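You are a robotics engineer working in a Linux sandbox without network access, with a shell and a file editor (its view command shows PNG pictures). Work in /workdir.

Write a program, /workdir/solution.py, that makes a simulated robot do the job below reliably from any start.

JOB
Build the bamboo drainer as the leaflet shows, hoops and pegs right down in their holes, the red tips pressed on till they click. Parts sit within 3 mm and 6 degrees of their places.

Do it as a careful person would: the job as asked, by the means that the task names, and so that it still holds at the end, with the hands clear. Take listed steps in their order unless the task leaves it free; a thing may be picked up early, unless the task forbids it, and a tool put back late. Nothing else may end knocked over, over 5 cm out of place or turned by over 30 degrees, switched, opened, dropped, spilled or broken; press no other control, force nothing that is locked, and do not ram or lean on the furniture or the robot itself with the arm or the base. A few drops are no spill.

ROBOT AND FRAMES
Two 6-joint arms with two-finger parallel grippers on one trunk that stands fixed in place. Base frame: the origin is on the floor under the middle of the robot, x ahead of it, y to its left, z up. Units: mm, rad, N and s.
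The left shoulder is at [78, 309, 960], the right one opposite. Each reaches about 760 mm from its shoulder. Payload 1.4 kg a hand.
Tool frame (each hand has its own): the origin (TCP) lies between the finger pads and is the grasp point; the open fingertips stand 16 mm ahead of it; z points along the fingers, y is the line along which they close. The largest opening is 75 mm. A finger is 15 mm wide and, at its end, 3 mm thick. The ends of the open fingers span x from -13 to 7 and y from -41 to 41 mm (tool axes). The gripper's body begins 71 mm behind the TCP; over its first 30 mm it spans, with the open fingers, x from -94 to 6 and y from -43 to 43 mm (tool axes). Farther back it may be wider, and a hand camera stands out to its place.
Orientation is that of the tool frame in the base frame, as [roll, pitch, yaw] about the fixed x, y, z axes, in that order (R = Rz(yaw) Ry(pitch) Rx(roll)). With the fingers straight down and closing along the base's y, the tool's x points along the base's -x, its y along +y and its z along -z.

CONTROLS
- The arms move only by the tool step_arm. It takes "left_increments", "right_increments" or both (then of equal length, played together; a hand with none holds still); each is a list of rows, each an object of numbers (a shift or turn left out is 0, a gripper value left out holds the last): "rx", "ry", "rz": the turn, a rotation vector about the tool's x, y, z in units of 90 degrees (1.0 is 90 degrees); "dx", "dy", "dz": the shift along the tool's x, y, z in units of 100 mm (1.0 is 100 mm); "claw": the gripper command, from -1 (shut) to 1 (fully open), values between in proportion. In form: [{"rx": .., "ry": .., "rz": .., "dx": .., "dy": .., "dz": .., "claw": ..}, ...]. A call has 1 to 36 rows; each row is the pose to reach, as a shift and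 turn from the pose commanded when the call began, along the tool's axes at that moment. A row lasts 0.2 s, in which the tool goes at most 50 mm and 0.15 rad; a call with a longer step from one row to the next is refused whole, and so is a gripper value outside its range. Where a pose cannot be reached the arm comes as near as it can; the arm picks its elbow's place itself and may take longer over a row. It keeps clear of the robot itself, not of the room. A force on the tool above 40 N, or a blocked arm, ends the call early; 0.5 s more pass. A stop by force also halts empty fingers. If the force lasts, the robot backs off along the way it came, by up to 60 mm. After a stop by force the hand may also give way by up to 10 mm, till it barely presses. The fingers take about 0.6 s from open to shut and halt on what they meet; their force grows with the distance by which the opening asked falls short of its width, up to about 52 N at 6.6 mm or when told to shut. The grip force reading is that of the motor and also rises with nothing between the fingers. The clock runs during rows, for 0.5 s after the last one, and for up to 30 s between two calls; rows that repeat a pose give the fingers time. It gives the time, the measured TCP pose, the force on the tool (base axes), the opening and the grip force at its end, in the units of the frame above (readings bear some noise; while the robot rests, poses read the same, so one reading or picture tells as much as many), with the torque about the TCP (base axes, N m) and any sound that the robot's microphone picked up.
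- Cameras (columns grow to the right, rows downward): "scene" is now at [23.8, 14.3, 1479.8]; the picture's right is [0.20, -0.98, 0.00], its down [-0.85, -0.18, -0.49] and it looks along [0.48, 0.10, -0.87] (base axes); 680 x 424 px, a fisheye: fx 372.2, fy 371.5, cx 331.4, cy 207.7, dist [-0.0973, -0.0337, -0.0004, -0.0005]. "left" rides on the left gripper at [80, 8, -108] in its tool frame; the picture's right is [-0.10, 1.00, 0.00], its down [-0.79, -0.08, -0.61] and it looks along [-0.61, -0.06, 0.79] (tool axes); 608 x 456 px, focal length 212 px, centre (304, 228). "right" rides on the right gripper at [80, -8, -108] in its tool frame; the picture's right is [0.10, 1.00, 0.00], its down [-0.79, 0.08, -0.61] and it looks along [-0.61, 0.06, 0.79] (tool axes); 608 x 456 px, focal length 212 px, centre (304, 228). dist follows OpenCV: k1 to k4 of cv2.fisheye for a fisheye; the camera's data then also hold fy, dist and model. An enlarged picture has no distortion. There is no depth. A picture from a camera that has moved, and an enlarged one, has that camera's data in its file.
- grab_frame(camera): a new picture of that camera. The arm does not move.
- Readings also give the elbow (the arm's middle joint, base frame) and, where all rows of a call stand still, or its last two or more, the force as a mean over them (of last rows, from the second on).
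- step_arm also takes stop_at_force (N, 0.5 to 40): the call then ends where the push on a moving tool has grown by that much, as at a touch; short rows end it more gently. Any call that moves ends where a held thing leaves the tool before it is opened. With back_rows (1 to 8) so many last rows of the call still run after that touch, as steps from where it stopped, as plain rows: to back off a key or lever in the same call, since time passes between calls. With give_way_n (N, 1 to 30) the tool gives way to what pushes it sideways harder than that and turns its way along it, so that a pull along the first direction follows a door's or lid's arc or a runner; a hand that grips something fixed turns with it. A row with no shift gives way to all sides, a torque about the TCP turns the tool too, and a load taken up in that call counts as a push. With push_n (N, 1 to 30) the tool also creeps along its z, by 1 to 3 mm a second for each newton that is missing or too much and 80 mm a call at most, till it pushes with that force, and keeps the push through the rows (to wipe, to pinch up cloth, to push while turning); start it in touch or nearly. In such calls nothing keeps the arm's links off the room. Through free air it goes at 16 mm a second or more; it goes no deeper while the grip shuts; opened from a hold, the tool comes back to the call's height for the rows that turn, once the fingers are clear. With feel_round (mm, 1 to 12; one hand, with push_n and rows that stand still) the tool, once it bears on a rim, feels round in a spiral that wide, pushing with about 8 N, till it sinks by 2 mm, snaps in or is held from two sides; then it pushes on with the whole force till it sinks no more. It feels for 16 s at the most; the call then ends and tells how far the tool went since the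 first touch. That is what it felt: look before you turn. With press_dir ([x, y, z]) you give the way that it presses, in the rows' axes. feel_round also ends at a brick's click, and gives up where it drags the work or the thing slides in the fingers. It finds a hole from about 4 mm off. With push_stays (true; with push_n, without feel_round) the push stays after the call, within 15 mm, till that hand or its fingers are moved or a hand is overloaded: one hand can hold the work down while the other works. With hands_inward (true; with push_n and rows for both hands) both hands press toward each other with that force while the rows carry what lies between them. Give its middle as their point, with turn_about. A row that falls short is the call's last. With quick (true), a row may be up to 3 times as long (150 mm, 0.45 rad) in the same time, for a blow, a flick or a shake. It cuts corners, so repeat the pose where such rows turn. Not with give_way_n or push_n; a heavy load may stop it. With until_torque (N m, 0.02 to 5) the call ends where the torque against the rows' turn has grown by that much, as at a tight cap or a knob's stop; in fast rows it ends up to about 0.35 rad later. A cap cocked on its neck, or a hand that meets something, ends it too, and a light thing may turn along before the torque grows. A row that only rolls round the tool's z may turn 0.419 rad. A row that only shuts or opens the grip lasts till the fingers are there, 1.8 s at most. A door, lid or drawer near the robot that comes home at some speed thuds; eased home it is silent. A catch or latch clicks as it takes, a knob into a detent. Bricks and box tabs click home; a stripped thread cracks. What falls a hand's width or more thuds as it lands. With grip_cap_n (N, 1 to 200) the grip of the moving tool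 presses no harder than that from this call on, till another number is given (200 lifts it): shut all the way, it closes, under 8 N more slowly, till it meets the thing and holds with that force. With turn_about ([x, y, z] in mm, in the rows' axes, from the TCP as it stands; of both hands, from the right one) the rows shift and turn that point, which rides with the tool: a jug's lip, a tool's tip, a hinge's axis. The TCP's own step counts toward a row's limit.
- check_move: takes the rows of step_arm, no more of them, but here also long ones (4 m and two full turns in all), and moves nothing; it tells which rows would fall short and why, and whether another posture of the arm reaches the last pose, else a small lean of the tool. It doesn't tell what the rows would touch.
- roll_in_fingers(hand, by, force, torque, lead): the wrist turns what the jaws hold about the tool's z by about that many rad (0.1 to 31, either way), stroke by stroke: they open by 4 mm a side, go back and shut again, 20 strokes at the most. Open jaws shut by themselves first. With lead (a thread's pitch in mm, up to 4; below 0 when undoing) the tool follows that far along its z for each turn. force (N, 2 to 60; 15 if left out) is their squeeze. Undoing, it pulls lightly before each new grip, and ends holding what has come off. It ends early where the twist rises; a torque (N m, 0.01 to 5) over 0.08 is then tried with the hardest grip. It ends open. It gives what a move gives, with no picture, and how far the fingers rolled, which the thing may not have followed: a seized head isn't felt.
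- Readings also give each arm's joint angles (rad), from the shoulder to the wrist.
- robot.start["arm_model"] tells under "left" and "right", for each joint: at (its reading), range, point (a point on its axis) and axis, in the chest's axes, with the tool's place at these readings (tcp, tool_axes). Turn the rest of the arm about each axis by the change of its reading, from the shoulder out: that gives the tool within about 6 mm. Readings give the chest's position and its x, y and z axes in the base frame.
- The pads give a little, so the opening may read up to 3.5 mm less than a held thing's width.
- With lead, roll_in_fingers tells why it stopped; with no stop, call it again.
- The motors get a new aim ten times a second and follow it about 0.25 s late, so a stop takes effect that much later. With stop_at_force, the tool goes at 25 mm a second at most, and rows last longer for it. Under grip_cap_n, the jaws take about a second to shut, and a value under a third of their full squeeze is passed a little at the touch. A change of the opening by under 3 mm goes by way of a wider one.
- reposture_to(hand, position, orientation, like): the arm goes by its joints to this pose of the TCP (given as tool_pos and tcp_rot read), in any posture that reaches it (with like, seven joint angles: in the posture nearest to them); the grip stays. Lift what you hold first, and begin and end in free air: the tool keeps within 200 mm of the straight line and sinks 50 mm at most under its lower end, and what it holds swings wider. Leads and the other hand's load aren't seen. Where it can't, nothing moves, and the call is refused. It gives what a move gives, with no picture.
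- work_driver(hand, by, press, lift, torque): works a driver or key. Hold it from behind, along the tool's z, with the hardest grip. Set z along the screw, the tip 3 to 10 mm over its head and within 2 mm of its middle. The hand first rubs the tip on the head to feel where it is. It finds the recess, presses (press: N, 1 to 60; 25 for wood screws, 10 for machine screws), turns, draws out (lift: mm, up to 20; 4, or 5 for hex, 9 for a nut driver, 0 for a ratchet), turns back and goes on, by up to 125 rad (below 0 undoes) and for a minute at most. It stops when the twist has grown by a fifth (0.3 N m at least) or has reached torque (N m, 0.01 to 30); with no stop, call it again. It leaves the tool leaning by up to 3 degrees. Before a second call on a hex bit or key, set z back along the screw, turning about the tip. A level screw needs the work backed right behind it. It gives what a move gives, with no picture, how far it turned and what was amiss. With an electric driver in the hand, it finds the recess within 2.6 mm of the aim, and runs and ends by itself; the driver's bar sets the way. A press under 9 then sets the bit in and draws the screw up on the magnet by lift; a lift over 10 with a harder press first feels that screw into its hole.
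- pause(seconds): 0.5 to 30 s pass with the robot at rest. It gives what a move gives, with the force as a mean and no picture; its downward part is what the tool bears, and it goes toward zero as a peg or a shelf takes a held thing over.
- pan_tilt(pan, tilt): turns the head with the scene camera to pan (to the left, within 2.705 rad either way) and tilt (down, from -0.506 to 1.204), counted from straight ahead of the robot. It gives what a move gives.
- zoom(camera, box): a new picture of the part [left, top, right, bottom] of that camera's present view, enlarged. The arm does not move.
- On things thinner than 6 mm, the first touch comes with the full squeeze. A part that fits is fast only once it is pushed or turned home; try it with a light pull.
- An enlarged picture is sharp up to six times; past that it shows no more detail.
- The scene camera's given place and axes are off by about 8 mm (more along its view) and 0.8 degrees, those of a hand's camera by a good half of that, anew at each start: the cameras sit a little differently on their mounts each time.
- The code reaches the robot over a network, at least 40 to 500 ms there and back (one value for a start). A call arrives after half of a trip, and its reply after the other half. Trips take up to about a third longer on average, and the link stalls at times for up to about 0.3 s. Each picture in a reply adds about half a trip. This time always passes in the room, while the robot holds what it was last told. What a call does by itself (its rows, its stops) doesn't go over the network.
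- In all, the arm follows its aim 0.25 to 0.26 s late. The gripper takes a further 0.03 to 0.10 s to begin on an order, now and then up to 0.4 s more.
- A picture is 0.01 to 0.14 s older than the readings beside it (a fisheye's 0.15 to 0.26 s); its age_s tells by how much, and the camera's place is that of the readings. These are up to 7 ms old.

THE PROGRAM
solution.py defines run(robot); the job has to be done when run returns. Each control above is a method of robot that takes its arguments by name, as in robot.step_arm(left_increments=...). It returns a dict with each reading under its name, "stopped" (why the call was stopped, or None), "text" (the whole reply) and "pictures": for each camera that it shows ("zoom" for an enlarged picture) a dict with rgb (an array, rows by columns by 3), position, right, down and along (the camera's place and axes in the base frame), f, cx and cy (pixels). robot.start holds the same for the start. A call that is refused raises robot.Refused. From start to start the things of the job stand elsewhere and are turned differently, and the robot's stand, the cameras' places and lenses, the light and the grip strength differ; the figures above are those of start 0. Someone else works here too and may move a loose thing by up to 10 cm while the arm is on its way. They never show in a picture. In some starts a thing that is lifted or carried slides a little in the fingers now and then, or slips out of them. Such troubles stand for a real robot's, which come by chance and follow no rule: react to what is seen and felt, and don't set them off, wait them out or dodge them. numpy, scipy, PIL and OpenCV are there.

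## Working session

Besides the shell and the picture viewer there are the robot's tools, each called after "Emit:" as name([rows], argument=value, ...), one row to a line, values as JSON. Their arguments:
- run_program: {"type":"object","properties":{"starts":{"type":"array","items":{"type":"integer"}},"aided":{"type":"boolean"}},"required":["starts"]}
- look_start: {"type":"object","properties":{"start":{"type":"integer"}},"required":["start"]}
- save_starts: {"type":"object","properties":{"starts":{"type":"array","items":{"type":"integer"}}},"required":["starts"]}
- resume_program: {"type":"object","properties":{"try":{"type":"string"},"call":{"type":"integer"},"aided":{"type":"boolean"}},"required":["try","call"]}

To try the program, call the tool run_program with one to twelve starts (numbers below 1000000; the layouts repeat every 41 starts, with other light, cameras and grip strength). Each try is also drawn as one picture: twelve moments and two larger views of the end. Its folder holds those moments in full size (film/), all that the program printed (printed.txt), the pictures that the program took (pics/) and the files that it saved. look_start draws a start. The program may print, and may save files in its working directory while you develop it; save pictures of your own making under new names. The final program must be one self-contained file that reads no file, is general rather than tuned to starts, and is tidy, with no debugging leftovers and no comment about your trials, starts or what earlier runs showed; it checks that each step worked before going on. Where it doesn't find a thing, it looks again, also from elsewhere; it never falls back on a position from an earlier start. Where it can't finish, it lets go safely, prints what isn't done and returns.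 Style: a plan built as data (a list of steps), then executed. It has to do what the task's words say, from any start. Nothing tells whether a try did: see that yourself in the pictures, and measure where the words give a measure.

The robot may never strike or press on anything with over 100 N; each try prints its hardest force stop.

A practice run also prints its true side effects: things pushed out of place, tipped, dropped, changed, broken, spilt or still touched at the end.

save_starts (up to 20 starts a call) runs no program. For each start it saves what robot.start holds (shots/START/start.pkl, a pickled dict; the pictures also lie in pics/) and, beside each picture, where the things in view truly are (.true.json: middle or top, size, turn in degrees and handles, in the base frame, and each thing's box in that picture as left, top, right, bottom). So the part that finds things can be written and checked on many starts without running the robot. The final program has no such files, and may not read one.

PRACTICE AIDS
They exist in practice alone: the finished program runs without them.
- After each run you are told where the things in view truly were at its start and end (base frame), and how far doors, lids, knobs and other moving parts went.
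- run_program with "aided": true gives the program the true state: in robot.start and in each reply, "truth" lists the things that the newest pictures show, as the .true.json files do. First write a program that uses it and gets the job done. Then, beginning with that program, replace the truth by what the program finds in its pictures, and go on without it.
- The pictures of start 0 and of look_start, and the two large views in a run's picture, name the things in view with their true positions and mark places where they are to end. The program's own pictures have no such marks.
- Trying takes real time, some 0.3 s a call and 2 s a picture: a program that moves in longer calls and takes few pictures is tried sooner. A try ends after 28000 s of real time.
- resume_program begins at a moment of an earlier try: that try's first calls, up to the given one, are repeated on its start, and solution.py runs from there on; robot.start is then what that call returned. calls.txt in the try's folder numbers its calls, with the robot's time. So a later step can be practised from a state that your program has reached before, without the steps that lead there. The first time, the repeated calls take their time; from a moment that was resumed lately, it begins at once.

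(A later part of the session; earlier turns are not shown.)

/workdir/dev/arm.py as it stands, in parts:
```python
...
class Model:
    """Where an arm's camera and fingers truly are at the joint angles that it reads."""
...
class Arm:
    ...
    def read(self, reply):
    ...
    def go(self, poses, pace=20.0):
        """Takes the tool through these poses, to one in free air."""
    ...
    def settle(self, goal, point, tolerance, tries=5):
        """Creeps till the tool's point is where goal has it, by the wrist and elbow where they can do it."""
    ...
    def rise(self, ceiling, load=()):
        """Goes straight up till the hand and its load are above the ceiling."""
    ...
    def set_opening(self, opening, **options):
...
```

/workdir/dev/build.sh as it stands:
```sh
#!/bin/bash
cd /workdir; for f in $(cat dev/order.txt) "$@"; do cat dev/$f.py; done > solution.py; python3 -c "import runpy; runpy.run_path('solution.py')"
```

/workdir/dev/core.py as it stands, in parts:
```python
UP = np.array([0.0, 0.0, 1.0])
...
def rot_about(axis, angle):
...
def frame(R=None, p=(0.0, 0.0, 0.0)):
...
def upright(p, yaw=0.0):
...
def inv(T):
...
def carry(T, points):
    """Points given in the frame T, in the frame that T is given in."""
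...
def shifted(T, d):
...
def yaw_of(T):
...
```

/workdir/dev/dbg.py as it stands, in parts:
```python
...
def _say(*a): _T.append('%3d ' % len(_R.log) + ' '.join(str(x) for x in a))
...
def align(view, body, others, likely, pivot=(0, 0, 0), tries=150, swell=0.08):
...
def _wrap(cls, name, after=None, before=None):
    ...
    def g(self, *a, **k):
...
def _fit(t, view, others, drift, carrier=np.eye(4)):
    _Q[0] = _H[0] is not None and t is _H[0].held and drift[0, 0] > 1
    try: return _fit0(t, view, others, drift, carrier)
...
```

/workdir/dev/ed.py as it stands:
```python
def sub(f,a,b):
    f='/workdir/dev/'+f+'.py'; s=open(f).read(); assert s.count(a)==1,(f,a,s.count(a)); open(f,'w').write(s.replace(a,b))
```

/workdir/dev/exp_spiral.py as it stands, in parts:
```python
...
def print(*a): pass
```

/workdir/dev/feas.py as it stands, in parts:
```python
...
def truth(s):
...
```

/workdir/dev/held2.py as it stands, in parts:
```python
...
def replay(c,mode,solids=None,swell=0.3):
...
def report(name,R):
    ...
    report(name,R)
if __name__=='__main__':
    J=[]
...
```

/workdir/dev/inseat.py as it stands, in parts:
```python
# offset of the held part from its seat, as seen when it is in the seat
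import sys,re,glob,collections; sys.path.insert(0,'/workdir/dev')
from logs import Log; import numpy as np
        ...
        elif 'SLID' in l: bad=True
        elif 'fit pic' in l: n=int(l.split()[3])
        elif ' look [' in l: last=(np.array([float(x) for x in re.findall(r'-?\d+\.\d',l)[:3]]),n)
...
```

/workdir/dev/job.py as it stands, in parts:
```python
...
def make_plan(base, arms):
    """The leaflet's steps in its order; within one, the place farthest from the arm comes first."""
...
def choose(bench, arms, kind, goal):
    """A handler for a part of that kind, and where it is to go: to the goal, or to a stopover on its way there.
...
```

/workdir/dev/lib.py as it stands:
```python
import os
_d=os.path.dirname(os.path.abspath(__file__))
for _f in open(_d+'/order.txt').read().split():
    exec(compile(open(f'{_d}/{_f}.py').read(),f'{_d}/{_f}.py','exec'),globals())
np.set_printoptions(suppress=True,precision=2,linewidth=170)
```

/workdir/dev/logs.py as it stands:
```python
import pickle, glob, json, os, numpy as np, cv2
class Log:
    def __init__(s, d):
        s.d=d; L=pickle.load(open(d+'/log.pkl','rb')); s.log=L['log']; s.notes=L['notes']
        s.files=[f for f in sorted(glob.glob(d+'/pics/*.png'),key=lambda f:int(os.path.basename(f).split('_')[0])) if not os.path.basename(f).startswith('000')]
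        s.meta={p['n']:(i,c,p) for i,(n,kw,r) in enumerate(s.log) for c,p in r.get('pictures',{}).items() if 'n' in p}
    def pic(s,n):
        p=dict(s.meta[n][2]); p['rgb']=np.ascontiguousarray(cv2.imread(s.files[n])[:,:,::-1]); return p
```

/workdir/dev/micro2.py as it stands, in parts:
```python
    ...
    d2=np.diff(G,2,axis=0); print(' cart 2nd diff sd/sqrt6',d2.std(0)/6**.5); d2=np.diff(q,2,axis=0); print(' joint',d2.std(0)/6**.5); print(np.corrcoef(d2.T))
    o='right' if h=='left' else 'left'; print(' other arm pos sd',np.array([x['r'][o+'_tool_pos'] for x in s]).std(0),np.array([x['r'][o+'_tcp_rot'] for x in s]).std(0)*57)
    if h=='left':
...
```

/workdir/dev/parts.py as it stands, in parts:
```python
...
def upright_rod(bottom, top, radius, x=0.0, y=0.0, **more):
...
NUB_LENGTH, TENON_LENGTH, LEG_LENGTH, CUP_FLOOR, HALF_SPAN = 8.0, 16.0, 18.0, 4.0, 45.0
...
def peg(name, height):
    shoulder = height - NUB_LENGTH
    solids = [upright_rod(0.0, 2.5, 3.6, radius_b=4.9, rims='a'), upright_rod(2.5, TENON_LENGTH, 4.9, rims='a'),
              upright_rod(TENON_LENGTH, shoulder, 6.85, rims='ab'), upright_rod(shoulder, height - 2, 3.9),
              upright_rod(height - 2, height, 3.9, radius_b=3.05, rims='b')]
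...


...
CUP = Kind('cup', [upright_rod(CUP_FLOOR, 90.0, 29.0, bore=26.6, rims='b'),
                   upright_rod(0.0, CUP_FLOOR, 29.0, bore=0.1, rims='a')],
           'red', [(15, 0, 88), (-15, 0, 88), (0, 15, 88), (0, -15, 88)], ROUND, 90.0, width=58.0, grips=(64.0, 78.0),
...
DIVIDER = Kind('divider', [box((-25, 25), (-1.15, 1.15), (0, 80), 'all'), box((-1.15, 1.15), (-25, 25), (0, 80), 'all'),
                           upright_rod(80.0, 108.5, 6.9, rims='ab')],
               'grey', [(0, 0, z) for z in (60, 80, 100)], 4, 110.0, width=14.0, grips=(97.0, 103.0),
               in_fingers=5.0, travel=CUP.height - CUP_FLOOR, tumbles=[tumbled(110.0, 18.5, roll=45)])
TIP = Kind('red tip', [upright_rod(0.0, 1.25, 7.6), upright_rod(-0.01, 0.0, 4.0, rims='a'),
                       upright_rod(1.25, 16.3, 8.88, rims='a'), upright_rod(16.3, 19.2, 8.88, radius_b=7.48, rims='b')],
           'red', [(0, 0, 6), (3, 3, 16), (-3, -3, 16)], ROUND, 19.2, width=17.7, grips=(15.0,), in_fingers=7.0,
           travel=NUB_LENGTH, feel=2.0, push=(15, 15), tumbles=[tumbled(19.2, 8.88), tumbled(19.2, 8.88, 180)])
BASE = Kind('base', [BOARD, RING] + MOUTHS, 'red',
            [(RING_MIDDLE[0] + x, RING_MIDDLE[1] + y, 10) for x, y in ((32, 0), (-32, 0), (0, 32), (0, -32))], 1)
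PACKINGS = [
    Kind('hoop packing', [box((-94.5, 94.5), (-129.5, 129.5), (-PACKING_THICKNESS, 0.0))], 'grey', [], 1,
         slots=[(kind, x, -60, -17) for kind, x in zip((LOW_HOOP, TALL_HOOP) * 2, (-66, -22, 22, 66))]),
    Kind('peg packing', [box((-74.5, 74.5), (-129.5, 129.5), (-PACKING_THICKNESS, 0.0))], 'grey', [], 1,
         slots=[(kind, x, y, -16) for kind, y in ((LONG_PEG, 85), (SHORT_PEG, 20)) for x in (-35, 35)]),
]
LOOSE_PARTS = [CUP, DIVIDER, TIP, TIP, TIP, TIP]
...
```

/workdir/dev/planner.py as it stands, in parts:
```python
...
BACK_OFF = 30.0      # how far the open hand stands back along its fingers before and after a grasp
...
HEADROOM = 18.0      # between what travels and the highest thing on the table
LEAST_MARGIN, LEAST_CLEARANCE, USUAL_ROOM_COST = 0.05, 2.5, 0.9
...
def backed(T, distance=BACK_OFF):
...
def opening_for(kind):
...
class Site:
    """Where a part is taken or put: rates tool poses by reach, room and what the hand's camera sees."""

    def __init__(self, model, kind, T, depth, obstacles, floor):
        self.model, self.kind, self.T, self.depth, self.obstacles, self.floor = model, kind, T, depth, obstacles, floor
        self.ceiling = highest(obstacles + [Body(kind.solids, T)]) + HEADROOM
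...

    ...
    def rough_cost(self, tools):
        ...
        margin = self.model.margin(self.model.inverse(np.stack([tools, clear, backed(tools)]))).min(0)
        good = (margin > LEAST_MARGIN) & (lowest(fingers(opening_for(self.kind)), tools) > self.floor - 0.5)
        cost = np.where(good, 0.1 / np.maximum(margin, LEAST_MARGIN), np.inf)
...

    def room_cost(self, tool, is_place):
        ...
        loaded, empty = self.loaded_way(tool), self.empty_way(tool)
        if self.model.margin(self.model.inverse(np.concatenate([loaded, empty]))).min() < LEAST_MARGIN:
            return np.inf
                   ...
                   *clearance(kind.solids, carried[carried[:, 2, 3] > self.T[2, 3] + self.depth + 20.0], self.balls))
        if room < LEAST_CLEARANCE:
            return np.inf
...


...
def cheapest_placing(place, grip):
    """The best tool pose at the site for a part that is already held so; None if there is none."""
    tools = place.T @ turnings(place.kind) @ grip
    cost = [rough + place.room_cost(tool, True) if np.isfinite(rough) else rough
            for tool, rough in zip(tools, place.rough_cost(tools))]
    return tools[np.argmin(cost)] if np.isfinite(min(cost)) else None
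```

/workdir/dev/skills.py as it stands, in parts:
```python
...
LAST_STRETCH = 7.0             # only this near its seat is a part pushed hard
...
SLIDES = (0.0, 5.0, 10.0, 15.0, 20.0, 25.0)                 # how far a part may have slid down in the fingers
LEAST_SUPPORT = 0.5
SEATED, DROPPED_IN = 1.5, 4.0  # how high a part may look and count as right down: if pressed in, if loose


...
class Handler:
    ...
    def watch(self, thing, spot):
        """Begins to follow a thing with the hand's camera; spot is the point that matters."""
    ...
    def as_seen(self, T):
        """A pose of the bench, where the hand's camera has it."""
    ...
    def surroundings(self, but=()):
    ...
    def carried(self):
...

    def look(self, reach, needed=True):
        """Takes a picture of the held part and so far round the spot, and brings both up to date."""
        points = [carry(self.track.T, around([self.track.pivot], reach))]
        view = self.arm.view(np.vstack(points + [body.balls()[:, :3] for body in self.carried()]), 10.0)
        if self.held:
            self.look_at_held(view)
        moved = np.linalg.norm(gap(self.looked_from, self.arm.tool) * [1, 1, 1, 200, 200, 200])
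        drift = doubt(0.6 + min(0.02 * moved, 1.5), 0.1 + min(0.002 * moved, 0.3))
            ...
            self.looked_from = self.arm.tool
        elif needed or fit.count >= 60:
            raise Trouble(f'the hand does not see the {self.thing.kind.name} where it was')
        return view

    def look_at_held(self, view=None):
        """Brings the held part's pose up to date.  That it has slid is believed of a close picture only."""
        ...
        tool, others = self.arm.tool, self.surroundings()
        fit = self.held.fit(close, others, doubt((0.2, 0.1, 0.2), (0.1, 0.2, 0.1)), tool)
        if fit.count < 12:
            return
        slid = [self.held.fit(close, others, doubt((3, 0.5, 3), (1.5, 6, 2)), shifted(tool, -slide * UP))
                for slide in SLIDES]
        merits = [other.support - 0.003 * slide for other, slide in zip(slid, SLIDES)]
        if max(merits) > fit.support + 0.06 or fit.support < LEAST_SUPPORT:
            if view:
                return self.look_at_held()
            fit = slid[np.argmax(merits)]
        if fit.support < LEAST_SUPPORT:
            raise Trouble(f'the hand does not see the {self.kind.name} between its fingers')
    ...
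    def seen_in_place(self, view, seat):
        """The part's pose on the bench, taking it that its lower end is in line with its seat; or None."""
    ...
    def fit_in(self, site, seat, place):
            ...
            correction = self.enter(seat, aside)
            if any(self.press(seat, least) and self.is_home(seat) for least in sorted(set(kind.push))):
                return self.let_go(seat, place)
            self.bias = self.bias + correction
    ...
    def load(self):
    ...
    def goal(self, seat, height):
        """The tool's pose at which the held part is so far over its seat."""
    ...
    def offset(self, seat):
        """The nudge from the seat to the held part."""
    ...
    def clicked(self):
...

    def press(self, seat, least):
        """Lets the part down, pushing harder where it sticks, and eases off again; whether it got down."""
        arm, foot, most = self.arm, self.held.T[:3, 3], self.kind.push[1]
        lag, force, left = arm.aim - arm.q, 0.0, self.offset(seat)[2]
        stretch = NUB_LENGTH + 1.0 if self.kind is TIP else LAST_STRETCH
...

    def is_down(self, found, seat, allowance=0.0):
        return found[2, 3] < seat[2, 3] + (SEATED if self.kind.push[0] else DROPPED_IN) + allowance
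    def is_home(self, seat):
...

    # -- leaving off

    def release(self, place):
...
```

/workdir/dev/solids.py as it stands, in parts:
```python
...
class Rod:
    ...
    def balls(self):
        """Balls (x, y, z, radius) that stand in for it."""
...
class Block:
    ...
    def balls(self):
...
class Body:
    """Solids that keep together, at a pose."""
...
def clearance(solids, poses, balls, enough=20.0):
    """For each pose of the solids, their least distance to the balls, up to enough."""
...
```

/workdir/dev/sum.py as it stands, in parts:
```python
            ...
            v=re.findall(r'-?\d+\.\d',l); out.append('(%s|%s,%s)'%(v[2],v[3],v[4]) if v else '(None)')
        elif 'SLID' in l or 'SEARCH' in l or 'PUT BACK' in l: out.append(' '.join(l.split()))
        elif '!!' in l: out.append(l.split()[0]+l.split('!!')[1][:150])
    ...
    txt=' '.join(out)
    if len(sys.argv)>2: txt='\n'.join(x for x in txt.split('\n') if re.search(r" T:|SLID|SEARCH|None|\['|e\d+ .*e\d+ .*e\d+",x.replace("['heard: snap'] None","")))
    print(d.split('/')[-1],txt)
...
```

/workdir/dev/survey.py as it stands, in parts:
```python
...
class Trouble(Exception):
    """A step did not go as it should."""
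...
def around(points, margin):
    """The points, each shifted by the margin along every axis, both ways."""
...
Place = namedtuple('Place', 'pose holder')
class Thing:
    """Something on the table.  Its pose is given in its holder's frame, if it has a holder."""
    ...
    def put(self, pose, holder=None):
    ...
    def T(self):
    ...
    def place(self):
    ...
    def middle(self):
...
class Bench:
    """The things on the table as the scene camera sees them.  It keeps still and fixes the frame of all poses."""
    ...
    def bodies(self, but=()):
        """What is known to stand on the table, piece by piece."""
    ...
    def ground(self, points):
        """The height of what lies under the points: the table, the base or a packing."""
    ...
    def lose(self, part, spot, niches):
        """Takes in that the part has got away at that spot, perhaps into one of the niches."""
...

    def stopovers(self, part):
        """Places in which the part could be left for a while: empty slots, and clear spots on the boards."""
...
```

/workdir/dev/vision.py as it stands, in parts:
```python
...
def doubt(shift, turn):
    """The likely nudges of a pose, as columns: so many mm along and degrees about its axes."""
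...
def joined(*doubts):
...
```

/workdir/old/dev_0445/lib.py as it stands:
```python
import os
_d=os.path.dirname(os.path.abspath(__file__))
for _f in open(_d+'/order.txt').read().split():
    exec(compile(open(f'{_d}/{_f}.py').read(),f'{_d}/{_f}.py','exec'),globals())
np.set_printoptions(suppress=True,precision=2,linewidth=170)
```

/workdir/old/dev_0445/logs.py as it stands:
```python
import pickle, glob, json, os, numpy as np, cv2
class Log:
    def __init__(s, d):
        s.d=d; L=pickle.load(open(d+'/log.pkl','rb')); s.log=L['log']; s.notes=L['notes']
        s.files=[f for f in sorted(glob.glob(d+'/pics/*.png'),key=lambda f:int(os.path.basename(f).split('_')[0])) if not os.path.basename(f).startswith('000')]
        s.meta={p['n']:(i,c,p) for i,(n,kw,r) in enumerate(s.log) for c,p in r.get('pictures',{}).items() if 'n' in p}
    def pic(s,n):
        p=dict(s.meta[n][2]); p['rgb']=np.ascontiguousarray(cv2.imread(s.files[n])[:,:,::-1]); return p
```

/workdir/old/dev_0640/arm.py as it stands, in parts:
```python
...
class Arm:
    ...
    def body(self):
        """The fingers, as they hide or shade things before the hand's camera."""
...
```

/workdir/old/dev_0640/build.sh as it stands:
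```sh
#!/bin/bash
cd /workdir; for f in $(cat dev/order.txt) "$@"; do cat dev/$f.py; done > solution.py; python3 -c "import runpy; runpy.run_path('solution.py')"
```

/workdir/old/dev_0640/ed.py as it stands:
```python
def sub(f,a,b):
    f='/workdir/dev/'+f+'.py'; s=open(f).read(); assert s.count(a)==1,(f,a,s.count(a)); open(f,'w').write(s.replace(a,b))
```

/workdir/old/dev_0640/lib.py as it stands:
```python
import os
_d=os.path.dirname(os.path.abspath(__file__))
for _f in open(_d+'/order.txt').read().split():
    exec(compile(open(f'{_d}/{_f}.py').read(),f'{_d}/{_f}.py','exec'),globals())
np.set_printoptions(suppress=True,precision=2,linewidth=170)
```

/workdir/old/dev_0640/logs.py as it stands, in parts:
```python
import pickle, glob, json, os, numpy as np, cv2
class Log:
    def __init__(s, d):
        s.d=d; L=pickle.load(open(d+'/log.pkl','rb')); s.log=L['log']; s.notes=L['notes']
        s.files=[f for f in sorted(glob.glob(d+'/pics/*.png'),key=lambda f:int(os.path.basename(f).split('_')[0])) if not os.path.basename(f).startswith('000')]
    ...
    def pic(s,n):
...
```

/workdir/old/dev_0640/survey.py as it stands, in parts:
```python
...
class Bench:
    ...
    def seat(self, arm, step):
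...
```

```bash
cd /workdir/dev; sed -i "s/elif 'fit pic' in l: n=int/elif 'fit pic' in l and 'None' not in l: n=int/" inseat.py; python3 inseat.py 026 027; grep -m3 "pic None" ../runs/027*/trace.txt | head -3; cat > /tmp/h4.py <<'E'
import sys; sys.path.insert(0,'/workdir/dev')
from held2 import *
def cup(r=29,b=26.6,h=90,z0=0.0,rb=None):
    return [upright_rod(CUP_FLOOR, h, r, bore=b, rims='b'), upright_rod(z0, CUP_FLOOR, rb or r, bore=0.1, rims='a')]
def tip(r=8.88,z0=1.25,z1=16.3,h=19.2,rt=7.48,rb=7.6):
    return [upright_rod(0.0, z0, rb), upright_rod(-0.01, 0.0, 4.0, rims='a'),upright_rod(z0, z1, r, rims='a'), upright_rod(z1, h, r, radius_b=rt, rims='b')]
def j(a):
    k,f,kw=a; report(k+str(kw),[replay(c,('plain',),f(**kw),0.3) for c in C if c['kind']==k])
if __name__=='__main__':
    with Pool(2) as Q: Q.map(j,[('cup',cup,k) for k in ({},{'z0':0.7},{'z0':1.4},{'z0':-0.7},{'b':26.9},{'r':29.2},{'rb':28.4})]+[('red tip',tip,k) for k in ({},{'r':8.75},{'r':9.0},{'z0':0.8},{'z0':1.7},{'h':18.8},{'h':19.6},{'rt':7.2},{'rt':7.8})],1)
E
OMP_NUM_THREADS=1 OPENBLAS_NUM_THREADS=1 python3 /tmp/h4.py
```

```text
tall hoop 24 along, across, z: mean [ 0.71 -0.08 -0.27] sd [0.88 0.33 0.77]
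low hoop 23 along, across, z: mean [ 0.55 -0.07  0.17] sd [1.22 0.41 0.93]
divider 12 along, across, z: mean [0.76 0.05 0.06] sd [0.64 0.56 0.19]
long peg 24 along, across, z: mean [ 0.24 -0.01 -1.28] sd [0.44 0.26 0.7 ]
short peg 20 along, across, z: mean [ 0.21 -0.03 -1.46] sd [0.65 0.46 1.01]
cup 11 along, across, z: mean [ 1.49 -0.08  0.52] sd [0.81 0.27 1.56]
../runs/027_start1/trace.txt: 34    fit pic None solids 1 sup 0.96 n 108 moved [-2.3 -0.5 2.4][0.0 0.1 -0.3]
../runs/027_start1/trace.txt: 69    fit pic None solids 1 sup 0.96 n 108 moved [-0.4 3.0 -2.9][-0.0 -0.5 -0.1]
../runs/027_start11/trace.txt: 32    fit pic None solids 1 sup 0.96 n 115 moved [2.6 -0.1 -7.0][-0.1 0.3 -0.3]
cup{'z0': 0.7}               n 12 along 1.60 sd 0.91 max 3.7| across sd 1.05 | z -0.21 sd 0.59 | tilt true-mine rms 0.46 | sup 0.900 used 0
cup{}                        n 12 along 2.30 sd 1.02 max 4.5| across sd 1.05 | z -0.33 sd 0.70 | tilt true-mine rms 0.47 | sup 0.897 used 0
cup{'z0': -0.7}              n 12 along 2.99 sd 1.17 max 5.3| across sd 1.05 | z -0.43 sd 0.84 | tilt true-mine rms 0.46 | sup 0.893 used 0
cup{'z0': 1.4}               n 12 along 0.91 sd 0.88 max 2.9| across sd 1.05 | z -0.10 sd 0.52 | tilt true-mine rms 0.47 | sup 0.901 used 0
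cup{'b': 26.9}               n 12 along 2.30 sd 1.09 max 4.7| across sd 1.06 | z -0.35 sd 0.70 | tilt true-mine rms 0.49 | sup 0.882 used 0
cup{'r': 29.2}               n 12 along 2.43 sd 0.96 max 4.6| across sd 1.05 | z -0.41 sd 0.81 | tilt true-mine rms 0.44 | sup 0.876 used 0
cup{'rb': 28.4}              n 12 along 1.43 sd 0.95 max 3.5| across sd 1.05 | z -0.04 sd 0.49 | tilt true-mine rms 0.46 | sup 0.900 used 0
red tip{}                    n 44 along 0.73 sd 0.83 max 3.4| across sd 0.68 | z -0.91 sd 0.60 | tilt true-mine rms 0.53 | sup 0.949 used 0
red tip{'r': 8.75}           n 44 along 0.61 sd 0.83 max 3.2| across sd 0.68 | z -0.84 sd 0.62 | tilt true-mine rms 0.62 | sup 0.942 used 0
red tip{'r': 9.0}            n 44 along 0.87 sd 0.82 max 3.5| across sd 0.68 | z -1.00 sd 0.61 | tilt true-mine rms 0.53 | sup 0.947 used 0
red tip{'z0': 0.8}           n 44 along 2.61 sd 1.43 max 6.4| across sd 0.69 | z -1.85 sd 0.82 | tilt true-mine rms 0.53 | sup 0.949 used 0
red tip{'z0': 1.7}           n 44 along -1.19 sd 1.35 max 4.3| across sd 0.68 | z 0.08 sd 0.67 | tilt true-mine rms 0.59 | sup 0.935 used 0
red tip{'h': 18.8}           n 44 along -0.93 sd 1.29 max 4.0| across sd 0.68 | z 0.28 sd 0.73 | tilt true-mine rms 0.60 | sup 0.936 used 0
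red tip{'h': 19.6}           n 44 along 2.36 sd 1.36 max 6.1| across sd 0.69 | z -2.07 sd 0.82 | tilt true-mine rms 0.52 | sup 0.945 used 0
red tip{'rt': 7.2}           n 44 along 0.75 sd 0.84 max 3.5| across sd 0.68 | z -0.68 sd 0.58 | tilt true-mine rms 0.94 | sup 0.939 used 0
red tip{'rt': 7.8}           n 44 along 0.82 sd 0.91 max 3.1| across sd 0.68 | z -1.31 sd 0.89 | tilt true-mine rms 1.05 | sup 0.933 used 0
```

```bash
cd /workdir/dev; python3 - <<'E'
from ed import sub
sub('parts', """    shoulder = height - NUB_LENGTH
    solids = [upright_rod(0.0, 2.5, 3.6, radius_b=4.9, rims='a'), upright_rod(2.5, TENON_LENGTH, 4.9, rims='a'),
              upright_rod(TENON_LENGTH, shoulder, 6.85, rims='ab'), upright_rod(shoulder, height - 2, 3.9),""",
"""    bevel, shoulder = TENON_LENGTH + 0.9, height - NUB_LENGTH
    solids = [upright_rod(0.0, 2.0, 3.6, radius_b=4.9, rims='a'), upright_rod(2.0, bevel, 4.9, rims='a'),
              upright_rod(bevel, shoulder, 6.85, rims='ab'), upright_rod(shoulder, height - 2, 3.9),""")
sub('parts', "upright_rod(0.0, CUP_FLOOR, 29.0, bore=0.1, rims='a')", "upright_rod(1.4, CUP_FLOOR, 29.0, bore=0.1, rims='a')")

# looking
sub('skills', """    def look(self, reach, needed=True):
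        \"\"\"Takes a picture of the held part and so far round the spot, and brings both up to date.\"\"\"
        points = [carry(self.track.T, around([self.track.pivot], reach))]
        view = self.arm.view(np.vstack(points + [body.balls()[:, :3] for body in self.carried()]), 10.0)
        if self.held:
            self.look_at_held(view)
""", """    def picture(self, reach):
        points = [carry(self.track.T, around([self.track.pivot], reach))]
        return self.arm.view(np.vstack(points + [body.balls()[:, :3] for body in self.carried()]), 10.0)

    def look(self, reach, needed=True, at_held=True):
        \"\"\"Takes a picture of the held part and so far round the spot, and brings both up to date.\"\"\"
        view = self.picture(reach)
        if self.held and at_held:
            self.look_at_held(view)
""")
sub('skills', """        elif needed or fit.count >= 60:
            raise Trouble(f'the hand does not see the {self.thing.kind.name} where it was')
        return view
""", """        elif needed or fit.count >= 60 and not self.sees_whole():
            raise Trouble(f'the hand does not see the {self.thing.kind.name} where it was')
        return view

    def sees_whole(self):
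        \"\"\"Whether a wide picture shows what is watched, with all that stands on it, where it was.\"\"\"
        whole = self.thing.holder or self.thing
        others = self.surroundings([whole] + whole.contents) + self.carried()
        return align(self.picture(150.0), Body(whole.whole(), self.as_seen(whole.T)), others,
                     doubt(1.5, 0.3)).support >= LEAST_SUPPORT
""")
sub('skills', """        fit = self.held.fit(close, others, doubt((0.2, 0.1, 0.2), (0.1, 0.2, 0.1)), tool)
        if fit.count < 12:
            return
        slid = [self.held.fit(close, others, doubt((3, 0.5, 3), (1.5, 6, 2)), shifted(tool, -slide * UP))
                for slide in SLIDES]
        merits = [other.support - 0.003 * slide for other, slide in zip(slid, SLIDES)]
        if max(merits) > fit.support + 0.06 or fit.support < LEAST_SUPPORT:
            if view:
                return self.look_at_held()
            fit = slid[np.argmax(merits)]
""", """        fit = self.held.fit(close, others, HELD_FAST, tool)
        if fit.count < 12:
            return
        downward = joined(HELD_FAST, np.r_[2.5 * tool[2, :3], 0, 0, 0][:, None])
        rivals = [(self.held.fit(close, others, drift, shifted(tool, -slide * UP)), handicap + 0.003 * slide)
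                  for drift, handicap in ((downward, 0.06), (HELD_LOOSELY, 0.15)) for slide in SLIDES]
        rival, handicap = max(rivals, key=lambda pair: pair[0].support - pair[1])
        if rival.support - handicap > fit.support or fit.support < LEAST_SUPPORT:
            if view:
                return self.look_at_held()
            fit = rival
""")
sub('skills', """LEAST_SUPPORT = 0.5
SEATED, DROPPED_IN = 1.5, 4.0  # how high a part may look and count as right down: if pressed in, if loose
""", """HELD_FAST, HELD_LOOSELY = doubt((0.2, 0.1, 0.2), (0.1, 0.2, 0.1)), doubt((3, 0.5, 3), (1.5, 6, 2))
LEAST_SUPPORT = 0.5
RIGHT_DOWN, UPRIGHT = 3.0, np.radians(0.8)    # how high a part may look in its seat, and how far it may lean
""")
sub('skills', """            if any(self.press(seat, least) and self.is_home(seat) for least in sorted(set(kind.push))):
                return self.let_go(seat, place)""", """            if self.press(seat) and self.is_in(seat):
                return self.let_go(seat, place)""")
sub('skills', """    def press(self, seat, least):
        \"\"\"Lets the part down, pushing harder where it sticks, and eases off again; whether it got down.\"\"\"
        arm, foot, most = self.arm, self.held.T[:3, 3], self.kind.push[1]
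""", """    def press(self, seat):
        \"\"\"Lets the part down, pushing harder where it sticks, and eases off again; whether it got down.\"\"\"
        arm, foot, (least, most) = self.arm, self.held.T[:3, 3], self.kind.push
""")
s=open('skills.py').read()
a=s.index("    def is_down(self, found"); b=s.index("    # -- leaving off")
s=s[:a]+'''    def is_in(self, seat):
        """Whether the part is so deep in its place that it can be let go."""
        self.arm.settle(self.goal(seat, self.offset(seat)[2] - 1.0), self.kind.in_fingers * UP,
                        np.array([1.0, 1.0, 3.0, 0.03, 0.03, 0.03]), 3)
        if self.kind is TIP:
            return True
        found = self.seen_in_place(self.look(30.0, needed=False, at_held=False), seat)
        height = self.offset(seat)[2] if found is None else found[2, 3] - seat[2, 3]
        return height < min(0.4 * self.kind.travel, LAST_STRETCH)

    def set_upright(self, seat, tool):
        """A hoop has play in its holes.  While it leans, the fingers close on it where it should stand."""
        for _ in range(3):
            found = self.seen_in_place(self.look(self.kind.height / 2 + 15, needed=False), seat)
            if found is None or abs(found[:3, 2] @ seat[:3, 0]) < UPRIGHT:
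                break
            self.arm.settle(self.as_seen(tool), self.kind.in_fingers * UP, np.array([0.7, 0.7, 2.5, 0.03, 0.03, 0.03]))
            self.arm.set_opening(self.kind.width)
            self.arm.set_opening(opening_for(self.kind))

    def let_go(self, seat, place):
        """Leaves the part in its seat and makes sure that it stays there; of a tip, its click has told that."""
        arm, part, board, tool = self.arm, self.part, place.holder, seat @ inv(self.held.T)
        self.release(place)
        self.track.pivot = carry(inv(self.anchor), part.middle)
        if len(self.kind.feet) > 1:
            self.set_upright(seat, tool)
        self.back_off()
        if part.is_fitted:
            return
        found = self.seen_in_place(self.look(self.kind.height / 2 + 15, needed=False), seat)
        if found is None or found[2, 3] > seat[2, 3] + RIGHT_DOWN - 0.5:
            arm.rise(part.middle[2] + self.kind.height / 2 + 2 * HEADROOM)
            self.watch(board, part.middle)
            found = self.seen_in_place(self.look(90.0, needed=False), seat)
        if found is None:
            self.bench.lose(part, part.middle, self.niches)
            raise Trouble(f'the hand does not see the {self.kind.name} in its place')
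        if found[2, 3] > seat[2, 3] + RIGHT_DOWN:
            part.put(inv(board.T) @ found, board)
            raise Trouble(f'the {self.kind.name} has not stayed right down')
        part.is_fitted = True

'''+s[b:]
open('skills.py','w').write(s)
E
grep -n "is_fitted\|release(" skills.py survey.py job.py
```

```text
skills.py:183:            self.release(Place(seat, None))
skills.py:293:        self.release(place)
skills.py:298:        if part.is_fitted:
skills.py:311:        part.is_fitted = True
skills.py:315:    def release(self, place):
skills.py:319:        self.part.is_fitted = self.clicked()
skills.py:326:            self.release(self.niches[-1])
skills.py:345:            self.release(Place(None, None))
survey.py:116:        self.is_fitted = self.may_lie = False
survey.py:287:        self.lifted, part.is_fitted = part, False
job.py:94:        return any(part.is_fitted for part in bench.base.parts_at(goal.pose, step.kind))
```

```bash
cd /workdir/dev; python3 - <<'E'
from ed import sub
s=open('skills.py').read()
a=s.index("    def set_upright(self"); b=s.index("    # -- leaving off")
s=s[:a]+'''    def set_upright(self, tool):
        """A hoop has play in its holes.  The fingers go back to where it should stand, and close on it there."""
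        arm, tool = self.arm, self.as_seen(tool)
        arm.go(backed(tool, np.linspace(BACK_OFF, 0.0, 4)[1:]), 10.0)
        arm.settle(tool, self.kind.in_fingers * UP, np.array([0.7, 0.7, 2.5, 0.03, 0.03, 0.03]))
        arm.set_opening(self.kind.width)
        self.back_off()

    def let_go(self, seat, place):
        """Leaves the part in its seat and makes sure that it stays there; of a tip, its click has told that."""
        arm, part, board, tool = self.arm, self.part, place.holder, seat @ inv(self.held.T)
        self.release(place)
        if part.is_fitted:
            return
        self.track.pivot, reach = carry(inv(self.anchor), part.middle), self.kind.height / 2 + 15
        found = self.seen_in_place(self.look(reach, needed=False), seat)
        for _ in range(3):
            if found is not None and len(self.kind.feet) > 1 and abs(found[:3, 2] @ seat[:3, 0]) > UPRIGHT:
                self.set_upright(tool)
                found = self.seen_in_place(self.look(reach, needed=False), seat)
        if found is None or found[2, 3] > seat[2, 3] + RIGHT_DOWN - 0.5:
            arm.rise(part.middle[2] + self.kind.height / 2 + 2 * HEADROOM)
            self.watch(board, part.middle)
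            found = self.seen_in_place(self.look(90.0, needed=False), seat)
        part.is_fitted = found is None or found[2, 3] < seat[2, 3] + RIGHT_DOWN
        if found is None:
            self.bench.lose(part, part.middle, self.niches)
            raise Trouble(f'the hand does not see the {self.kind.name} in its place')
        if not part.is_fitted:
            part.put(inv(board.T) @ found, board)
            raise Trouble(f'the {self.kind.name} has not stayed right down')

'''+s[b:]
open('skills.py','w').write(s)
sub('skills','''    def release(self, place):
        self.arm.set_opening(opening_for(self.kind))
        self.held = self.bench.lifted = None
        self.part.put(*place)
        self.part.is_fitted = self.clicked()
        self.arm.go(backed(self.arm.tool, np.linspace(10.0, BACK_OFF, 3)), 10.0)
''','''    def back_off(self):
        self.arm.set_opening(opening_for(self.kind))
        self.arm.go(backed(self.arm.tool, np.linspace(10.0, BACK_OFF, 3)), 10.0)

    def release(self, place):
        self.held = self.bench.lifted = None
        self.part.put(*place)
        self.part.is_fitted = self.clicked()
        self.back_off()
''')
sub('planner','''    def __init__(self, model, kind, T, depth, obstacles, floor):
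''','''    least_margin, least_room = LEAST_MARGIN, LEAST_CLEARANCE

    def __init__(self, model, kind, T, depth, obstacles, floor):
''')
sub('planner','good = (margin > LEAST_MARGIN) &','good = (margin > self.least_margin) &')
sub('planner','empty]))).min() < LEAST_MARGIN:','empty]))).min() < self.least_margin:')
sub('planner','if room < LEAST_CLEARANCE:','if room < self.least_room:')
sub('planner','''    """The best tool pose at the site for a part that is already held so; None if there is none."""
''','''    """The best tool pose at the site for a part that is already held so; None if there is none.
    It may use up some of the reserve that was left when the grasp was chosen."""
    place.least_margin, place.least_room = 0.3 * LEAST_MARGIN, 0.3 * LEAST_CLEARANCE
''')
sub('planner','''camera sees."""

    least_margin''','''camera sees."""
    least_margin''')
E
cat feas.py | head -50
```

```text
import sys; sys.path.insert(0,'dev')
from lib import *; import pickle, json, time
NAMES={'tall plate hoop':TALL_HOOP,'low plate hoop':LOW_HOOP,'cutlery cup':CUP,'cup divider':DIVIDER,'long cup peg':LONG_PEG,'short cup peg':SHORT_PEG,'peg tip':TIP}
def truth(s):
    th=json.load(open(f'shots/{s}/pics/000_scene.true.json'))['things']; P=[]; base=None
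    for c in ('left','right'):
        for t in json.load(open(f'shots/{s}/pics/000_{c}.true.json'))['things']:
            if not any(t['centre']==u['centre'] for u in th): th.append(t)
    for t in th:
        if t['name']=='drainer base': base=upright(t['centre'][:2]+[765],np.radians(t['yaw']))
        elif t['name'] in NAMES: P.append([NAMES[t['name']],upright(t['centre'][:2]+[t['foot_top_z'][0]],np.radians(t['yaw'])),False])
    return base,P
class M(Chain):
    def __init__(s,st,h):
        super().__init__(st['arm_model'][h],np.array([0,0,960.])); s.mount=inv(frame(Rotation.from_euler('xyz',st[h+'_tcp_rot']).as_matrix(),st[h+'_tool_pos']))@told_pose(st['pictures'][h]); s.shell=PALM+[camera_housing(s.mount)]
if __name__=='__main__':
  for s in map(int,sys.argv[1:]):
    t0=time.time(); st=pickle.load(open(f'shots/{s}/start.pkl','rb')); base,P=truth(s); out=[]; ms={h:M(st,h) for h in ('left','right')}
    for stage in [[x for x in LEAFLET if x.number==n] for n in range(2,9)]:
        kind=stage[0].kind; m=ms['left' if kind in (TALL_HOOP,LOW_HOOP,CUP,DIVIDER) else 'right']
        for step in sorted(stage,key=lambda x:-np.linalg.norm(carry(base,x.spot)[:2]-m.root[:2])):
            C=[p for p in P if p[0] is kind and not p[2]]
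            if not C: out.append('missing'); continue
            ob=lambda ex:[Body([RING],base)]+[Body(p[0].solids,p[1]) for p in P if p is not ex]
            B=base@frame(None,step.spot)
            g=cheapest_grasp([Site(m,kind,p[1],max(760-p[1][2,3],0),ob(p),760) for p in C],Site(m,kind,B,kind.travel,ob(next((p for p in P if kind is TIP and np.linalg.norm(p[1][:2,3]-B[:2,3])<3),None)),765))
            if g is None: out.append(kind.name+':NONE'); p=C[0]
            else: p=C[g[0]]; out.append('%.0f/%.1f'%(np.degrees(np.arccos(min(1,-g[2][2,2]))),g[3]))
            p[1]=B; p[2]=True
    print(s,' '.join(out),'%.0fs'%(time.time()-t0),flush=True)
```

```bash
cd /workdir; sed -i 's/t is _H\[0\].held and drift\[0, 0\] > 1/t is _H[0].held and drift is not HELD_FAST/' dev/dbg.py; cat >> dev/dbg.py <<'E'
_wrap(Handler, 'set_upright', before=lambda h, t: _say(' UPRIGHT'))
_wrap(Handler, 'sees_whole', after=lambda h, r: _say(' WHOLE', r))
E
sed -i "s/elif 'SLID' in l or/elif 'SLID' in l or 'UPRIGHT' in l or 'WHOLE' in l or/; s/|SLID|SEARCH/|SLID|WHOLE|SEARCH/" dev/sum.py; bash dev/build.sh rec dbg; (python3 dev/feas.py 0 1 2 3 4 5 6 7 8 9 > /tmp/f1 &  python3 dev/feas.py 10 11 12 13 14 15 16 17 18 19 > /tmp/f2; wait; cat /tmp/f1 /tmp/f2)
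```

```text
0 53/3.1 44/4.2 38/2.2 32/1.9 30/1.0 40/2.9 25/0.5 25/0.5 35/1.6 25/0.8 30/1.1 25/0.5 10/0.1 10/-0.1 1s
1 21/0.5 20/1.3 20/0.2 25/2.2 30/1.0 35/2.5 35/1.4 25/0.5 40/1.6 missing 35/1.6 35/1.3 25/0.4 missing 1s
2 32/0.9 25/1.2 21/0.9 18/0.6 0/-0.2 15/1.2 10/-0.1 10/0.1 5/0.0 10/0.0 5/0.0 0/-0.1 10/-0.1 5/-0.2 4s
3 18/0.4 16/0.9 21/0.5 25/2.3 35/1.1 40/2.7 25/0.6 10/0.2 0/-0.1 0/-0.1 30/0.8 20/0.4 5/0.0 0/-0.0 2s
4 29/0.7 25/1.0 21/0.7 18/0.5 5/0.1 15/1.2 30/0.9 25/0.7 45/2.2 25/2.2 40/1.8 35/1.1 30/0.7 10/0.3 5s
5 7/-0.2 7/0.2 11/0.3 18/1.6 30/0.8 40/2.7 30/1.3 25/0.5 10/0.3 10/-0.2 35/1.2 30/1.0 5/0.1 0/-0.0 3s
6 16/0.0 11/0.5 21/0.7 16/0.4 10/0.4 25/1.7 30/0.7 25/0.4 20/0.3 0/0.1 30/0.9 25/0.5 20/0.2 0/-0.0 2s
7 16/0.0 16/0.5 16/0.2 25/2.3 40/1.4 45/3.7 30/1.2 25/0.6 5/0.4 10/0.0 35/1.1 30/0.7 5/-0.1 0/-0.0 2s
8 21/0.3 14/0.6 22/0.9 11/0.4 0/-0.2 15/1.2 0/0.1 10/-0.0 5/-0.1 0/0.0 10/0.0 5/0.2 5/-0.2 5/-0.2 4s
9 7/-0.2 7/0.3 11/0.2 21/2.1 40/1.5 45/4.3 25/0.4 5/0.0 10/0.3 0/0.1 25/0.5 5/0.1 5/0.1 0/-0.2 3s
10 10/-0.1 11/0.4 10/0.2 18/1.5 30/0.7 missing 35/1.5 30/1.1 20/0.3 0/0.1 40/1.7 30/0.9 10/0.7 5/-0.0 2s
11 7/-0.2 7/0.3 11/0.1 21/2.1 40/1.5 45/3.9 40/2.3 35/1.0 30/0.8 5/0.2 45/1.9 35/1.3 30/0.7 10/0.0 2s
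12 59/5.1 50/7.1 46/3.1 40/2.7 10/0.2 30/1.8 25/0.4 25/0.4 35/1.9 30/1.2 35/1.6 30/0.9 10/0.3 15/0.0 2s
13 30/0.8 20/1.1 20/0.7 11/0.5 0/-0.3 15/1.2 10/-0.2 10/0.1 20/0.6 15/0.3 20/0.3 5/0.3 10/-0.1 5/-0.2 4s
14 59/3.8 50/5.4 46/2.7 38/2.5 40/1.9 35/2.2 30/0.9 30/0.8 45/6.5 40/2.3 45/2.8 40/1.6 30/0.9 missing 2s
15 53/2.9 44/3.8 35/2.1 32/1.7 20/0.3 30/1.8 10/0.3 25/0.4 5/0.2 15/0.2 10/0.4 5/-0.0 10/-0.1 10/-0.2 2s
16 5/-0.2 7/0.2 10/0.1 16/1.5 25/0.4 35/2.1 25/0.4 20/0.2 5/0.0 10/-0.0 25/0.6 10/0.3 0/-0.2 0/-0.2 3s
17 21/0.3 18/0.7 22/1.3 38/5.0 55/3.0 60/9.9 10/0.4 20/0.4 5/0.0 10/0.1 20/0.5 20/0.1 0/-0.2 5/0.0 3s
18 28/0.9 28/1.4 31/1.8 38/6.8 55/3.2 60/9.9 25/0.8 missing 10/0.2 0/-0.1 30/0.7 25/0.7 10/0.1 5/-0.2 2s
19 33/1.0 25/1.3 27/1.1 18/0.6 20/0.3 30/1.6 25/0.5 25/0.4 35/1.7 25/0.9 35/1.4 30/0.8 25/0.4 15/0.1 2s
```

```bash
cd /workdir; cat > dev/synth.py <<'E'
# planner feasibility on synthetic layouts, through choose()
import sys; sys.path.insert(0,'/workdir/dev')
from lib import *; import lib, pickle, json, time, itertools
from feas import truth
class A:
    def __init__(s,st,h): s.side=h; s.model=Model(st,h); s.sounds=[]
def packing(kind,P,rng):
    best=None
    pts=[(k,T[:2,3]) for k,T,_ in P if any(k is s[0] for s in kind.slots)]
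    for yaw in np.radians(np.arange(0,360,1.0)):
        for s in kind.slots:
            if s[0] is pts[0][0]:
                R=rot_about('z',yaw)[:2,:2]; c=pts[0][1]-R@s[1:3]
                e=sum(min(np.linalg.norm(c+R@t[1:3]-p) for t in kind.slots if t[0] is k) for k,p in pts)+(0 if np.sin(yaw)<0 else 5)
                if best is None or e<best[0]: best=e,upright([*c,760],yaw)
    return best[1]
def bench_for(s,variant,rng,moved):
    base,P=truth(s); b=Bench.__new__(Bench); b.chest=np.array([0,0,960.]); b.table=740; b.lifted=None
    d=np.r_[rng.uniform(-25,25,2),0]; yaw=yaw_of(base); yaw=[yaw,yaw+np.pi,-yaw,np.pi-yaw][variant]+rng.uniform(-.15,.15)
    b.base=Thing(BASE,upright(base[:3,3]+d,yaw)); b.boards=[b.base]+[Thing(k,shifted(packing(k,P,rng),d)) for k in PACKINGS]
    loose=[Thing(k,shifted(T,d)) for k,T,_ in P if k in LOOSE_PARTS]
    if not any(t.kind is DIVIDER for t in loose): loose.append(Thing(DIVIDER,b.boards[1].T@upright([45,75,0],rng.uniform(0,6))))
    for x,y in ((35,-97),(-35,-97),(35,-45),(-35,-45)):
        T=b.boards[2].T@upright([x,y,0])
        if sum(t.kind is TIP for t in loose)<4 and all(np.linalg.norm(t.T[:2,3]-T[:2,3])>30 for t in loose): loose.append(Thing(TIP,T))
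    b.parts=[p for bd in b.boards for p in bd.contents]+loose
    if moved:
      for t in loose:
        for _ in range(30):
            a=rng.uniform(0,6.3); T=shifted(t.T,rng.uniform(40,100)*np.array([np.cos(a),np.sin(a),0])); g=b.ground(Body(t.kind.solids,T).balls()[:,:3])
            others=np.vstack([x.balls() for x in b.bodies(b.boards+[t])])
            if rng.random()<0.6: break
            if g.min()==g.max()==760 and clearance(t.kind.solids,T[None],others,50.0)[0]>moved: t.put(T); break
    return b
def play(b,arms):
    out=[]
    for step in make_plan(b.base.T,arms):
        goal=Place(frame(None,step.spot),b.base)
        for _ in range(3):
            try: h,place=choose(b,arms,step.kind,goal)
            except Trouble as t: out.append('FAIL %s'%step.kind.name); part=next(p for p in b.parts if p.kind is step.kind and p.holder is not b.base); part.put(*goal); break
            h.part.put(*place)
            if place is goal:
                if h.arm.side!=('left','right')[step.number>5]: out.append('other arm '+step.kind.name)
                break
            out.append('stopover '+step.kind.name)
    return out
if __name__=='__main__':
    moved=float(sys.argv[1])
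    for s in map(int,sys.argv[2:]):
        st=pickle.load(open(f'/workdir/shots/{s}/start.pkl','rb')); arms=[A(st,h) for h in ('left','right')]
        for v in range(4):
            t0=time.time(); b=bench_for(s,v,np.random.default_rng(s*4+v),moved); o=play(b,arms)
            print(s,v,b.base.T[:2,3].round(),round(np.degrees(yaw_of(b.base.T))),o,'%.0fs'%(time.time()-t0),flush=True)
E
OMP_NUM_THREADS=1 python3 dev/synth.py 0 17; (OMP_NUM_THREADS=1 nohup python3 dev/synth.py 0 $(seq 0 19) > /tmp/synth0 2>&1;  OMP_NUM_THREADS=1 nohup python3 dev/synth.py 8 $(seq 0 19) > /tmp/synth1 2>&1) > /dev/null 2>&1 &
```

```text
17 0 [478. -94.] -88 [] 3s
17 1 [ 483. -110.] 95 [] 2s
17 2 [ 473. -100.] 88 [] 2s
17 3 [ 467. -110.] -85 [] 3s
```

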